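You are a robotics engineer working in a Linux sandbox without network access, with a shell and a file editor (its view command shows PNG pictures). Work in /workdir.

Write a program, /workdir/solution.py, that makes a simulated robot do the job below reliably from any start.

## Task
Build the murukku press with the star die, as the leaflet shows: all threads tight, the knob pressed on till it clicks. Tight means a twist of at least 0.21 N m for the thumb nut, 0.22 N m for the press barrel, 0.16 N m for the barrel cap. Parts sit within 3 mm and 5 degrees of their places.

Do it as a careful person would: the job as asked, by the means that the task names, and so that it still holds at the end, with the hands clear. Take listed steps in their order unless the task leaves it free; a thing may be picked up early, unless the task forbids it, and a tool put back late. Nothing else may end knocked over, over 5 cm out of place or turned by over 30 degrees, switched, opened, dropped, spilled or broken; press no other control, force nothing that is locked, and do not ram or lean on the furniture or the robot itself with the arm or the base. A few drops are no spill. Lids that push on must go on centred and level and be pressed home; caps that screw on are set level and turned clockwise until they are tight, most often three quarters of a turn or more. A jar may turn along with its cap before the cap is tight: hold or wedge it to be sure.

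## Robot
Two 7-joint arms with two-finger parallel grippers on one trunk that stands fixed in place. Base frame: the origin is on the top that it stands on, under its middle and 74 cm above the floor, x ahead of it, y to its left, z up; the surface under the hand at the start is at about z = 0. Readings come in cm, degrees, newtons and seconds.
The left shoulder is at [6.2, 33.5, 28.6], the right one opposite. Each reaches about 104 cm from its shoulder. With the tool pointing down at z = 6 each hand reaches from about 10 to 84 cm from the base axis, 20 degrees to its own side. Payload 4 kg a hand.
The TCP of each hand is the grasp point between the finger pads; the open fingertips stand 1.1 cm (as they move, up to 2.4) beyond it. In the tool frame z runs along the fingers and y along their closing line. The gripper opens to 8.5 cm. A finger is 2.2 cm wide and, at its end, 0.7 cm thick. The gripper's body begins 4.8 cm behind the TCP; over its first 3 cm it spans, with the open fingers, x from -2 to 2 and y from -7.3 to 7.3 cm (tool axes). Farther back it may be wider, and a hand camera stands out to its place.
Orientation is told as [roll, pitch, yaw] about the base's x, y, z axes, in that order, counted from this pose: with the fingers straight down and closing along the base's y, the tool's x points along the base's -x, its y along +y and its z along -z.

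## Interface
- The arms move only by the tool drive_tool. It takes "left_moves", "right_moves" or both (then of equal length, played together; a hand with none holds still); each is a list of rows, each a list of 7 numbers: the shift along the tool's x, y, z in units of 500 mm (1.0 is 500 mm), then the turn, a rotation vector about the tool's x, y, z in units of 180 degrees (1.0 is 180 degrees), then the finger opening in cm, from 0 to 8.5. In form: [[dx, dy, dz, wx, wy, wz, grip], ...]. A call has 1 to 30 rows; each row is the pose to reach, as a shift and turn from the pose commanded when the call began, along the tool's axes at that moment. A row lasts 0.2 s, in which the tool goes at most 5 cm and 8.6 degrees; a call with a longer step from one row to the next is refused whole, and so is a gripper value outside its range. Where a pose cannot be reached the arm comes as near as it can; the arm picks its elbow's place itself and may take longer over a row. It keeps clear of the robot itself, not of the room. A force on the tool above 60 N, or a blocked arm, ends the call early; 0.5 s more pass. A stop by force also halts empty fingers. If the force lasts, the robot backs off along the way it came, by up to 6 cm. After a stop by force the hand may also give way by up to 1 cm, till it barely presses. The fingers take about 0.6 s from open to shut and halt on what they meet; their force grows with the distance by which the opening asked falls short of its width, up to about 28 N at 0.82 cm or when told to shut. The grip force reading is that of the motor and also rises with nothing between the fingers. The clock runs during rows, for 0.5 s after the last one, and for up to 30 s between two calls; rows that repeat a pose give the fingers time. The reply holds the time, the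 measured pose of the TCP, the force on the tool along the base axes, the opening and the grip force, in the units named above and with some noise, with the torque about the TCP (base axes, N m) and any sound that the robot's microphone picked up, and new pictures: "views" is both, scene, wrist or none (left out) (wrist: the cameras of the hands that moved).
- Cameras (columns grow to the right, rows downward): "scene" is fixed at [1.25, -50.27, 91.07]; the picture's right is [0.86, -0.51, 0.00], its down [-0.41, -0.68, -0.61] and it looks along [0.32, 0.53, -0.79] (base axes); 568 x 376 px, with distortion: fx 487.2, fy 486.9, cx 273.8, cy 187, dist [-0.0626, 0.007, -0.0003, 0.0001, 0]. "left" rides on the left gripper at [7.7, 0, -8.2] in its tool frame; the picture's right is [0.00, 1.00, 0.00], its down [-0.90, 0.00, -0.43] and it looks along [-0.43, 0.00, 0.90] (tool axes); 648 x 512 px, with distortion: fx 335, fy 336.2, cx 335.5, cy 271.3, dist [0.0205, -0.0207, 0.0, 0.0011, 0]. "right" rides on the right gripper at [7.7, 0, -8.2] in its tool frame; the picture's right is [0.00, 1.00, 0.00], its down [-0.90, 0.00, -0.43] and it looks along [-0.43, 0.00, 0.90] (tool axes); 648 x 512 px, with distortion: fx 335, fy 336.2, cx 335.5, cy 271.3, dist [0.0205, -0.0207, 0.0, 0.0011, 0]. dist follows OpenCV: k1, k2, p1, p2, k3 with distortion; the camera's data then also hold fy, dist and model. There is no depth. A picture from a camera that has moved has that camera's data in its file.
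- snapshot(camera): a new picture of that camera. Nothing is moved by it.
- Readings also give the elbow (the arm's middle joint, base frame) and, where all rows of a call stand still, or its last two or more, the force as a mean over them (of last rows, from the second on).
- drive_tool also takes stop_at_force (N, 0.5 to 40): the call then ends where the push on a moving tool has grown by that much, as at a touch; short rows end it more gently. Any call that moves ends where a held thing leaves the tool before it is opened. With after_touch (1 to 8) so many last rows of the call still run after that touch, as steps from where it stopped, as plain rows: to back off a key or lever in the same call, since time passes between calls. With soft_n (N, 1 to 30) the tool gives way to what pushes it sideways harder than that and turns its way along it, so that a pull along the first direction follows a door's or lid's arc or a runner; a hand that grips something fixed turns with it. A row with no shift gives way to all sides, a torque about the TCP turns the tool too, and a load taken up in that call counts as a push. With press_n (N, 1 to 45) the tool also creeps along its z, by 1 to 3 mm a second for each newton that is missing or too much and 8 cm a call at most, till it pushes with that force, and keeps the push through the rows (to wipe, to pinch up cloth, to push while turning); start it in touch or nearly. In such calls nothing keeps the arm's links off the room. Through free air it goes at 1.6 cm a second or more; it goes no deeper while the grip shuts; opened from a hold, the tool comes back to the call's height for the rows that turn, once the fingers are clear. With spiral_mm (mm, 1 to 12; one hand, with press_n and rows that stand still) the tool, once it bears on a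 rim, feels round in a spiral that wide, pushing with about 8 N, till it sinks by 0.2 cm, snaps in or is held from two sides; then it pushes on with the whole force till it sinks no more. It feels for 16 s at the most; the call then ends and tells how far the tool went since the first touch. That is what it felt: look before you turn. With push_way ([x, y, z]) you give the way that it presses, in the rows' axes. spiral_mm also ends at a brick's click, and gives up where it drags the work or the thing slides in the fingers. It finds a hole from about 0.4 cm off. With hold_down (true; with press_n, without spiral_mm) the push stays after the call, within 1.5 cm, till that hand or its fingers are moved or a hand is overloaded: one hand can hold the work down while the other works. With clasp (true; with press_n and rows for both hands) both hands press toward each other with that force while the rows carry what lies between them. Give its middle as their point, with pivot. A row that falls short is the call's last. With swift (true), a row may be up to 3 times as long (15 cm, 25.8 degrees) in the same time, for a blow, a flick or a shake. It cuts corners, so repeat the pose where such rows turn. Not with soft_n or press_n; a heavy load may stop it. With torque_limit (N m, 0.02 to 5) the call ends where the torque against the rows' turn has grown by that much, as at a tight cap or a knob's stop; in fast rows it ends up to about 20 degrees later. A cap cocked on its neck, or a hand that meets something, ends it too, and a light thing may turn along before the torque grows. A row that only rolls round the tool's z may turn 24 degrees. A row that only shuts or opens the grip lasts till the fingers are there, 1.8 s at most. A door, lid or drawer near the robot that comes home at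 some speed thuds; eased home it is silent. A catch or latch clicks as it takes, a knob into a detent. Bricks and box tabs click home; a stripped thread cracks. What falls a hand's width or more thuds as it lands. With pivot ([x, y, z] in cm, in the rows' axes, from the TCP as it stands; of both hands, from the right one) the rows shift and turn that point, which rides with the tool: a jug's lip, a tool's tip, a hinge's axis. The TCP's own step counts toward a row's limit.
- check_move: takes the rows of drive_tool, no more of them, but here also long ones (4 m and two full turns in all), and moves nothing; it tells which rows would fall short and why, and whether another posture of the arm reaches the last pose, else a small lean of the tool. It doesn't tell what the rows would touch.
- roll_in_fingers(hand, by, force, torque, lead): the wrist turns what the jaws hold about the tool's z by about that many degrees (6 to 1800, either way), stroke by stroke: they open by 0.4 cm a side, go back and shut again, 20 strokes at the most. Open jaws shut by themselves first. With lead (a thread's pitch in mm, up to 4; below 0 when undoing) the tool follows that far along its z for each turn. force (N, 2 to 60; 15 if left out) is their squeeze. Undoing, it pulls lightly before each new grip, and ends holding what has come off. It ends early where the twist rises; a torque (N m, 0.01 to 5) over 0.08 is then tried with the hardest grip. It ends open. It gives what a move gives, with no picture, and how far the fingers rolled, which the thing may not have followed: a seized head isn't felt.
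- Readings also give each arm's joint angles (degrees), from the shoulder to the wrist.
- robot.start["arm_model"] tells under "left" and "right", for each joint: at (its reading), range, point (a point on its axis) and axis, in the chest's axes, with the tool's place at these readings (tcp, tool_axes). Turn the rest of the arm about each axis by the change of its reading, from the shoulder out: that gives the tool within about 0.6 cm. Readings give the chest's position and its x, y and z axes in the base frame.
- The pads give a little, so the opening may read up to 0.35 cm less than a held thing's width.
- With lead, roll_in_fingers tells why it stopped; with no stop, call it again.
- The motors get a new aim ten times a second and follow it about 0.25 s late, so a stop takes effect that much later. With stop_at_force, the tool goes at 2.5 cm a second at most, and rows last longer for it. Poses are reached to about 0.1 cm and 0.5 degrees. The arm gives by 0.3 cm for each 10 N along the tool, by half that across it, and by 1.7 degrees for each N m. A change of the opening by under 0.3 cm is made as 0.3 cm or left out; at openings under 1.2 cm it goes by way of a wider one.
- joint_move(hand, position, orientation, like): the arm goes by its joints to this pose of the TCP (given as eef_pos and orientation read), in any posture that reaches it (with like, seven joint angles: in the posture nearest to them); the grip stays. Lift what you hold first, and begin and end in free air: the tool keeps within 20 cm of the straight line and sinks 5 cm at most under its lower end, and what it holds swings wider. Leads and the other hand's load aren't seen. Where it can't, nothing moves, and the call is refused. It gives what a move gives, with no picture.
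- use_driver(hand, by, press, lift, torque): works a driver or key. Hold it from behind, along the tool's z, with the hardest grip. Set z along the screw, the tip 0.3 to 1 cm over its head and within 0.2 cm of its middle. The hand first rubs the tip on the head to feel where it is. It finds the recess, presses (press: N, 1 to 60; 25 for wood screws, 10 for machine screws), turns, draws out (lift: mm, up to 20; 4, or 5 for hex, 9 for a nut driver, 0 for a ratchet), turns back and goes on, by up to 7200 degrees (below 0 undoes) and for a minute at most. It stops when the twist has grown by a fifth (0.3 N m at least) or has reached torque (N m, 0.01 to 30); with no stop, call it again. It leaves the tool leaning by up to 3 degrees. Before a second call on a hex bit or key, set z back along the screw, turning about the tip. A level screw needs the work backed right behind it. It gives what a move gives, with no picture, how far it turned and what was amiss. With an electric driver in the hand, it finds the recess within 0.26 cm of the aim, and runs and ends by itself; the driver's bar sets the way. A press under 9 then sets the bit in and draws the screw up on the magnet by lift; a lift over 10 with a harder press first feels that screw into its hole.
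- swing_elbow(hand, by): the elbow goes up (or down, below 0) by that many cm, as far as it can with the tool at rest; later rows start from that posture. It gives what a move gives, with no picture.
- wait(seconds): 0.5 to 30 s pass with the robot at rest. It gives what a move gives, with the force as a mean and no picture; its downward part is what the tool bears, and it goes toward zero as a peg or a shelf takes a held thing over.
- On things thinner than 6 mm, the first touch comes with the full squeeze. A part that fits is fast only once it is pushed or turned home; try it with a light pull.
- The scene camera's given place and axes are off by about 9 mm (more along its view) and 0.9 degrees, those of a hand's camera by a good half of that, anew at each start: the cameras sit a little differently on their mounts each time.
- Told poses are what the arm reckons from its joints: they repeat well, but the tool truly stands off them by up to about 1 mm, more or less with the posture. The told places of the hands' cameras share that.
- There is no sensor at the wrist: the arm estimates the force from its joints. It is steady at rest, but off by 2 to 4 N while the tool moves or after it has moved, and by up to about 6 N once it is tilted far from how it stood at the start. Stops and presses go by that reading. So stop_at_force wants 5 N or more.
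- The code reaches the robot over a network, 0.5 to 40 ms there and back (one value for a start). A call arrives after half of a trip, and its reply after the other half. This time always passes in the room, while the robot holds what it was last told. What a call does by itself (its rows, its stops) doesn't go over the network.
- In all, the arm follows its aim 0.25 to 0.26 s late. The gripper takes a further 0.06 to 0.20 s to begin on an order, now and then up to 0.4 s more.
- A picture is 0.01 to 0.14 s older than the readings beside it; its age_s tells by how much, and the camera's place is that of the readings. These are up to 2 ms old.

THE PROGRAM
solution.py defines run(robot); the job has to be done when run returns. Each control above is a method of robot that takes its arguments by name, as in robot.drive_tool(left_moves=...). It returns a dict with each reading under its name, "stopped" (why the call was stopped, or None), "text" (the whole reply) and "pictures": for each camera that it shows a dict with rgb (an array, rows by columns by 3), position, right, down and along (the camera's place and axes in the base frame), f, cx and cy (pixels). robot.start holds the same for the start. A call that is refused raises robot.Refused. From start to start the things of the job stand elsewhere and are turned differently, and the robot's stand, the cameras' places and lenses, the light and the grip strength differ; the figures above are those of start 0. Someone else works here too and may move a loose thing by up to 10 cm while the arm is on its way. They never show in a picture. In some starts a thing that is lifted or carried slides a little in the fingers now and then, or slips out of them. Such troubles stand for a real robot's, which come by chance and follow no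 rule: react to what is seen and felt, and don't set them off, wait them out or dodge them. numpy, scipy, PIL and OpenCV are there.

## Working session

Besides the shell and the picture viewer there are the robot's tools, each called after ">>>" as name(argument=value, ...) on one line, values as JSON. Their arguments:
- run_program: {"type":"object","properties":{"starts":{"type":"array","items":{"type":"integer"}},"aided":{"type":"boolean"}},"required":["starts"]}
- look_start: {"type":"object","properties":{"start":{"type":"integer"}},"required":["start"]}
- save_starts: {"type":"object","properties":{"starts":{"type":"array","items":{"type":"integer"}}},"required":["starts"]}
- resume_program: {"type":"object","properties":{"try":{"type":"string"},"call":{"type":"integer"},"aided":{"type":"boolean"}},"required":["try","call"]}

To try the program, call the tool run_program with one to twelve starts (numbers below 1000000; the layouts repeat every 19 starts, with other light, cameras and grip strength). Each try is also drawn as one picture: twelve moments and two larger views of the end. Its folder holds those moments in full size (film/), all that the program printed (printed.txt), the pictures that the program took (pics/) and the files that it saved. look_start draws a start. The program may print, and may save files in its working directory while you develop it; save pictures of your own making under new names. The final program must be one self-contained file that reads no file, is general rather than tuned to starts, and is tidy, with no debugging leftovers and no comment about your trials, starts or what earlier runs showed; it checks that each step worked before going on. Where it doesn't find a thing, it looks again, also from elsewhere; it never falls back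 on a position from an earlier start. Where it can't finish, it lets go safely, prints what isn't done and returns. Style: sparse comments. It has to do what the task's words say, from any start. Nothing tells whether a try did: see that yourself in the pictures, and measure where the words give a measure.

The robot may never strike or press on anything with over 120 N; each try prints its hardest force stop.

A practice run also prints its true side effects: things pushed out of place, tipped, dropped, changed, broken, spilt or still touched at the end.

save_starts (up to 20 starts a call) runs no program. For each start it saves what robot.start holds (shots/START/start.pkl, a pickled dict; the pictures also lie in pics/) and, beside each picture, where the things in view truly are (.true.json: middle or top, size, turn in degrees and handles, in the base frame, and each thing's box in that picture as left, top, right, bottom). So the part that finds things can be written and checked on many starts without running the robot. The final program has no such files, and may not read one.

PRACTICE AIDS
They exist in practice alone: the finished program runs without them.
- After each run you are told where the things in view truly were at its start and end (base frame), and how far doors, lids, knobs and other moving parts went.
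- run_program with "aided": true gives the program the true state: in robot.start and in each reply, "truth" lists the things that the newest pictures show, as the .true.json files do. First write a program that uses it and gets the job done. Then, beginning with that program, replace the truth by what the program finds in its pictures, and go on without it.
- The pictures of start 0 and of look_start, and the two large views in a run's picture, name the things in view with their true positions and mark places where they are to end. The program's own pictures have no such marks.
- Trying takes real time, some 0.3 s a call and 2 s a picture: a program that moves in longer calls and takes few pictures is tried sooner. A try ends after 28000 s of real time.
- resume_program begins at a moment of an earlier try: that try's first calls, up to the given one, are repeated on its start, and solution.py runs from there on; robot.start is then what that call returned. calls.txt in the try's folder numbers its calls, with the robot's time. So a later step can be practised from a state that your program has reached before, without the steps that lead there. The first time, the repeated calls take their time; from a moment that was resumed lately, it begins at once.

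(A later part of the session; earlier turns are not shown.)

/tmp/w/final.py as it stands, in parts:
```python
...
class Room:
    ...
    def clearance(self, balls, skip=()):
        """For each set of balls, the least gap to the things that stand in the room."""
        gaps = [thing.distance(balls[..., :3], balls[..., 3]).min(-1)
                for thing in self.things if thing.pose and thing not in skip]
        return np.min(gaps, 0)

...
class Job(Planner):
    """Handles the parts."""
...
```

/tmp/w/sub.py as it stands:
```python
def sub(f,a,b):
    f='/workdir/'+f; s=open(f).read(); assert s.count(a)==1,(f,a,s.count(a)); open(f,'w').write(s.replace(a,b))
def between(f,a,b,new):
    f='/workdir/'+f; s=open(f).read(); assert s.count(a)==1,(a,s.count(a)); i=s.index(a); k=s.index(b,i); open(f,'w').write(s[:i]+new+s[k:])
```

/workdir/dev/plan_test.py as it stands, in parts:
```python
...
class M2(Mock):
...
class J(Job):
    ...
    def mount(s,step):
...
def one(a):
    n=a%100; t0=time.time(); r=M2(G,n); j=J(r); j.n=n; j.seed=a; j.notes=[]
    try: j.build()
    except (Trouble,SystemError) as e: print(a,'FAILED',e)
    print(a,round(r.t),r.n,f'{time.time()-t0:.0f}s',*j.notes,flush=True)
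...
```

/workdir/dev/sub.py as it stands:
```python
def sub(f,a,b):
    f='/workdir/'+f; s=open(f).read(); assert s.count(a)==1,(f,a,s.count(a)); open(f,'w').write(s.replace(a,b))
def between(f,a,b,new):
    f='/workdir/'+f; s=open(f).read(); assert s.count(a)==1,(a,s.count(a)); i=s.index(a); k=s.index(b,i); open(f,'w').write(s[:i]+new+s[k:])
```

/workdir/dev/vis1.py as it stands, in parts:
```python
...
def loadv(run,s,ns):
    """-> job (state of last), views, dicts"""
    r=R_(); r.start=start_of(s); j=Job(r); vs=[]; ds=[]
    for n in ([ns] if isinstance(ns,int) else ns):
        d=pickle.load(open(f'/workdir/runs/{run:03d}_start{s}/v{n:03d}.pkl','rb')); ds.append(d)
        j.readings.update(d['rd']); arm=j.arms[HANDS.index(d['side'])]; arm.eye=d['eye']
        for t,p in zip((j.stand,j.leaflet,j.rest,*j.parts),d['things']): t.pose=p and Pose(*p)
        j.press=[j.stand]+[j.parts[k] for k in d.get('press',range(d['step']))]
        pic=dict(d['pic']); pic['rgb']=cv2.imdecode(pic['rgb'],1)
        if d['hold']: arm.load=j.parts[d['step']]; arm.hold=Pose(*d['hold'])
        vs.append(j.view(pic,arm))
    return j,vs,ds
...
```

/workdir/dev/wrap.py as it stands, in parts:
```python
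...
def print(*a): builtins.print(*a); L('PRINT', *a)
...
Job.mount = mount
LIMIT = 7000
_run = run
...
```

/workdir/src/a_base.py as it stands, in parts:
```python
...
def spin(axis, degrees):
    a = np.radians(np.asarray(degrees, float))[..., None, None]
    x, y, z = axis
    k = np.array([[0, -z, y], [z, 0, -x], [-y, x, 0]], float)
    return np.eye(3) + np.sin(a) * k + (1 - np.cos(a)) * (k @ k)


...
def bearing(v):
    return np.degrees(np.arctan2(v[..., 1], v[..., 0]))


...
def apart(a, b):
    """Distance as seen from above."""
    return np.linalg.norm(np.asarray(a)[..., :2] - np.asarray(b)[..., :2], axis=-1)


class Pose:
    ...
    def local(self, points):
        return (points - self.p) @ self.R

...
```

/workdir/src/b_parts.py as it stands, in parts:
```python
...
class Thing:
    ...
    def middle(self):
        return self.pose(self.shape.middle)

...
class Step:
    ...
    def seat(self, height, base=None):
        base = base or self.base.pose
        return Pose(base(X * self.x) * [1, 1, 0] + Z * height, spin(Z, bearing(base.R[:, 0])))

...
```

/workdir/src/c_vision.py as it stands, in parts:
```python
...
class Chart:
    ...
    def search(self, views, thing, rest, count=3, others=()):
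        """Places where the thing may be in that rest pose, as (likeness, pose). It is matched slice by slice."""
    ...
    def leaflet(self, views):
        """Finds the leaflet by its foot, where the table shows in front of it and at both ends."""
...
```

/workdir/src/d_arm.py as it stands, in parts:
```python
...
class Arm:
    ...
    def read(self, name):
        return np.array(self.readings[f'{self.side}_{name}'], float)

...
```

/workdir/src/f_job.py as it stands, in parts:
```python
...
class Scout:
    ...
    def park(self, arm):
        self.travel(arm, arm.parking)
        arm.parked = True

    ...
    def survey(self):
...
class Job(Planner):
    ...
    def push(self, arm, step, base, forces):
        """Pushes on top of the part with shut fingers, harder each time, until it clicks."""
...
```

```bash
cd /workdir && export OMP_NUM_THREADS=1 OPENBLAS_NUM_THREADS=1 && sed -i "s/arm.hold=Pose(\*d\['hold'\])/arm.hold=Pose(*d['hold']); arm.pinch=arm.gap/" dev/vis1.py && python3 dev/ev_still.py "[(11,s) for s in (3,7,8,15,16,18,23)]+[(10,s) for s in (0,1,9,12)]" | grep -E "barrel|cap|die"; (time python3 dev/plan_test.py "[100+k for k in range(19)]") 2>&1 | cut -c1-330
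```

```text
confirm barrel 0 4 good [0.68 0.72 0.75] [23 25] bad/dev [0.07 0.09 0.11] [23 25]
confirm cap 0 2 good [0.72 0.72 0.73] [23 33] bad/dev [0.08 0.09 0.09] [ 7 43]
confirm star die 0 11 good [0.74 0.77 0.82] [12 24] bad/dev [0.05 0.09 0.12] [12 24]
fetch barrel 0 1 good [0.84 0.84 0.84] [12 27] bad/dev [0.27 0.27 0.27] [12 27]
fetch barrel 90 20 good [0.64 0.69 0.72] [18 24] bad/dev [0.41 0.45 0.55] [18 24]
fetch cap 0 2 good [0.87 0.87 0.87] [23 30] bad/dev [0.3 0.3 0.3] [23 30]
fetch star die 0 12 good [0.53 0.65 0.71] [15 17] bad/dev [0.27 0.31 0.36] [ 9 32]
hold barrel 0 19 good [0.64 0.66 0.7 ] [18 42] bad/dev [0.88 1.11 3.31] [18 42]
hold cap 0 2 good [0.73 0.74 0.77] [ 7 42] bad/dev [0.29 0.3  0.31] [23 32]
hold star die 0 11 good [0.76 0.79 0.81] [18 19] bad/dev [0.61 0.72 1.15] [ 8 19]
pick barrel 90 13 good [0.59 0.62 0.68] [ 7 22] bad/dev [0.33 0.37 0.54] [16 22]
pick cap 0 2 good [0.75 0.76 0.78] [ 7 41] bad/dev [0.21 0.23 0.24] [23 31]
pick star die 0 7 good [0.65 0.72 0.76] [23 18] bad/dev [0.22 0.23 0.23] [ 7 18]
yoke: no hand can get at it
101 FAILED (array([25.8, 33.5,  1.1]), np.float64(0.00011459665254114654))
101 95 22 0s
100 629 266 16s  nut90:l15/c0.3 H[54. 12.  9.]0s  nut180:r0/c1.6 H[ 26. -25.   9.]2s nger99:r9/c2.9 H[ 53. -28.   5.]1s knob70:l20/c4.1 H[ 53. -23.   8.]1s
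yoke: no hand can get at it
103 FAILED (array([29.8, -1.5,  1.1]), np.float64(179.99988540334746))
103 85 21 0s
knob: there is no room for both hands
102 FAILED (array([30.5, 25.1,  1.9]), np.float64(70.0000000000417))
102 581 242 20s  nut90:l30/c1.1 H[53.  1.  8.]1s  nut90:l0/c8.0 H[53.  0.  8.]1s rrel90:r0/c2.2 H[53. -3.  6.]1s cap90:l0/c2.3 H[53.  1.  8.]1s knob70:r0/c1.4
104 495 207 16s  nut180:l0/c1.4 H[35. 13. 15.]2s
105 618 269 21s  nut180:r0/c1.9 H[ 26. -25.   9.]2s nger99:l9/c4.6 H[ 23. -21.   5.]1s cap180:r0/c4.1 H[ 26. -25.   9.]4s knob70:l20/c4.1 H[ 53. -23.   8.]1s
star die: no hand can get at it
107 FAILED (array([60.9, -0.4,  0.3]), np.float64(0.00011459665254114654))
107 332 120 7s  nut90:l0/c4.0 H[44. 13.  8.]1s  nut90:r0/c4.0 H[44. 11.  8.]1s
106 663 290 23s yoke180:l0/c4.2 H[26.  1.  9.]2s  nut180:r0/c1.9 H[26. -1.  9.]4s  nut90:l0/c1.5 H[53. 13.  8.]0s cap180:r0/c4.1 H[ 26. -25.   9.]2s knob70:r20/c2.5/j3=44 H[44. 11.  8.]1s
star die: no hand can get at it
108 FAILED (array([53.4,  6.2,  0.3]), np.float64(0.00011459665254114654))
108 363 141 10s  nut90:r15/c3.1 H[44. 11.  8.]1s  nut180:l0/c4.3 H[ 44. -23.  15.]2s
109 741 319 19s yoke180:r0/c0.5 H[44. -1. 15.]2s  nut90:l15/c5.7 H[44.  1.  8.]1s rrel90:l0/c1.3 H[35.  3.  6.]2s cap90:l25/c0.7 H[44.  1.  8.]1s knob70:r20/c1.9 H[44. -1.  8.]1s
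110 739 319 21s yoke180:l0/c4.3 H[26. 25. 15.]2s  nut90:r0/c2.2 H[44. 12.  8.]1s  nut180:r0/c5.0 H[26. 23. 15.]2s rrel90:l0/c2.2 H[ 53. -21.   6.]1s nger99:l31/c2.2 H[ 53. -20.   5.]2s knob70:l20/c4.2 H[ 53. -23.   8.]1s
111 661 286 20s  nut180:l0/c2.5 H[ 26. -23.   9.]1s  nut180:l0/c2.1 H[ 26. -23.   9.]1s cap90:l0/c4.0 H[ 53. -23.   8.]1s knob180:r0/c2.2 H[ 26. -26.   9.]3s
112 692 308 21s yoke180:l0/c4.3 H[35. 13. 15.]1s  nut180:r0/c1.8 H[35. 11. 15.]2s  nut90:l30/c0.9 H[54. 12.  9.]1s rrel90:r0/c3.4 H[51. 10.  6.]1s cap180:l0/c2.5 H[ 26. -23.  15.]1s knob70:r36/c1.2 H[44. 11.  8.]1s
113 547 229 15s  nut180:l0/c4.1 H[35. 13. 15.]2s knob70:l20/c4.3 H[ 25. -23.   8.]1s
114 655 285 16s yoke180:l0/c1.6 H[26.  1.  9.]1s  nut90:r0/c2.0 H[44. 11.  8.]1s  nut180:l0/c4.1 H[ 26. -23.   9.]1s cap90:r0/c1.6 H[53. 11.  8.]1s knob70:l25/c4.2 H[ 53. -23.   8.]1s
   why right [ 33.8  65.4   4.7 123.2  58.9 -98.1   5.1] [-60.3   0.9   0.   73.8   0.  105.3   0.3] [35.  14.9 15. ] [ 21.5 -59.8  48. ] {5: ([6.6, -4.0, 35.9], 5), 14: ([4.0, -2.2, 43.5], 6), 15: ([21.3, -4.0, 35.5], 11), 16: ([10.9, 0.5, 29.2], 8)} [ 4.  -2.2 -2.2 -3.9 -4.  -3.4 -1.1  5.8  8.9  5.9] other [35.  25.2 15. ]
116 FAILED 
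116 137 47 5s yoke180:r0/c1.6 H[35. 23. 15.]2s
yoke: no hand can get at it
117 FAILED (array([ 2.1, 10.5,  1.1]), np.float64(0.00011459665254114654))
117 89 23 1s
115 554 240 20s rrel90:r0/c4.0 H[44. 21.  6.]1s cap90:r0/c0.6 H[53. 11.  8.]1s knob180:l0/c1.2 H[53. 14. 23.]6s
118 594 250 23s  nut180:l0/c1.3 H[35. 25. 23.]5s  nut180:r0/c4.2 H[35. 23. 23.]3s rrel90:l0/c2.5 H[37. 26.  6.]1s

real	2m24.362s
user	4m33.112s
sys	0m0.200s
```

```bash
cd /workdir && export OMP_NUM_THREADS=1 OPENBLAS_NUM_THREADS=1 && cat > dev/fall_test.py <<'EOF'
src=open('/workdir/dev/plan_test.py').read().split("def one(a)")[0]; exec(src)
import copy
def case(a):
    n,k,seed=a; t0=time.time(); r=M2(G,n); j=J(r); j.n=n; j.seed=seed*100+n; j.notes=[]
    j.survey()
    for st in j.steps[:k]: st.part.pose=st.seat(st.home); j.press.append(st.part)
    st=j.steps[k]; p=st.part; rng=np.random.default_rng([n,k,seed]); home=p.middle
    for _ in range(999):
        f=0 if rng.random()<.65 else rng.random()
        at=(home+(j.stand.pose.p-home)*f+rng.normal(0,4.5,3))*[1,1,0]
        i=rng.integers(p is j.die,len(p.rests))
        if p is j.yoke and rng.random()<.7: i=0
        pose=Pose(at,spin(Z,rng.uniform(0,360)))@p.rests[i]; c=pose(p.shape.cloud)
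        foot=Pose(j.leaflet.pose.p,spin(Z,bearing(j.leaflet.pose.R[:,0]))).local(at)
        if j.room.clearance(np.c_[c,c[:,0]*0][None],[p])[0]>0 and all(apart(c,a.column.pose.p).min()>5 for a in j.arms) and not (foot[0]>0 and abs(foot[1])<21): p.pose=pose; break
    j.at=p.middle.round(1),round(p.pose.tilt),round(bearing(pose.R[:,0])),'stand',j.stand.pose.local(p.middle)[:2].round(1)
    try: Job.mount(j,st); [j.park(a) for a in j.arms]; ok=True
    except (Trouble,SystemError) as e: print(a,p.name,'FAILED',e,*j.at,*j.notes,flush=True); ok=False
    return k,ok
J.why=lambda *a: print('no route')
if __name__=='__main__':
    with Pool(2) as P: R=P.map(case,eval(sys.argv[1]),1)
    print([(k,sum(not o for kk,o in R if kk==k),sum(kk==k for kk,o in R)) for k in range(8)])
EOF
(time python3 dev/fall_test.py "[(n,k,0) for n in range(19) for k in range(8)]") 2>&1 | cut -c1-230
```

```text
(3, 1, 0) thumb nut FAILED no hand can get at it [57.1 -4.8  1.5] 90 -89 stand [  5.2 -18.1]
(5, 7, 0) knob FAILED no hand can get at it [ 54.4 -48.1   1.9] 70 171 stand [-38.1 -15.4]
(10, 3, 0) star die FAILED no hand can get at it [35.8 -2.5  0.3] 0 177 stand [12.5 -1.8]
(16, 4, 0) barrel FAILED no hand can get at it [ 9.2 -4.8  2.5] 90 62 stand [-14.8  14.8]
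(17, 0, 0) yoke FAILED no hand can get at it [ 3.1 20.5  1. ] 0 166 stand [15.5 20.9]
no route
(17, 2, 0) thumb nut FAILED  [14.2 22.5  0.8] 0 98 stand [17.5  9.8]
[(0, 1, 19), (1, 1, 19), (2, 1, 19), (3, 1, 19), (4, 1, 19), (5, 0, 19), (6, 0, 19), (7, 1, 19)]

real	3m26.591s
user	6m48.427s
sys	0m0.646s
```

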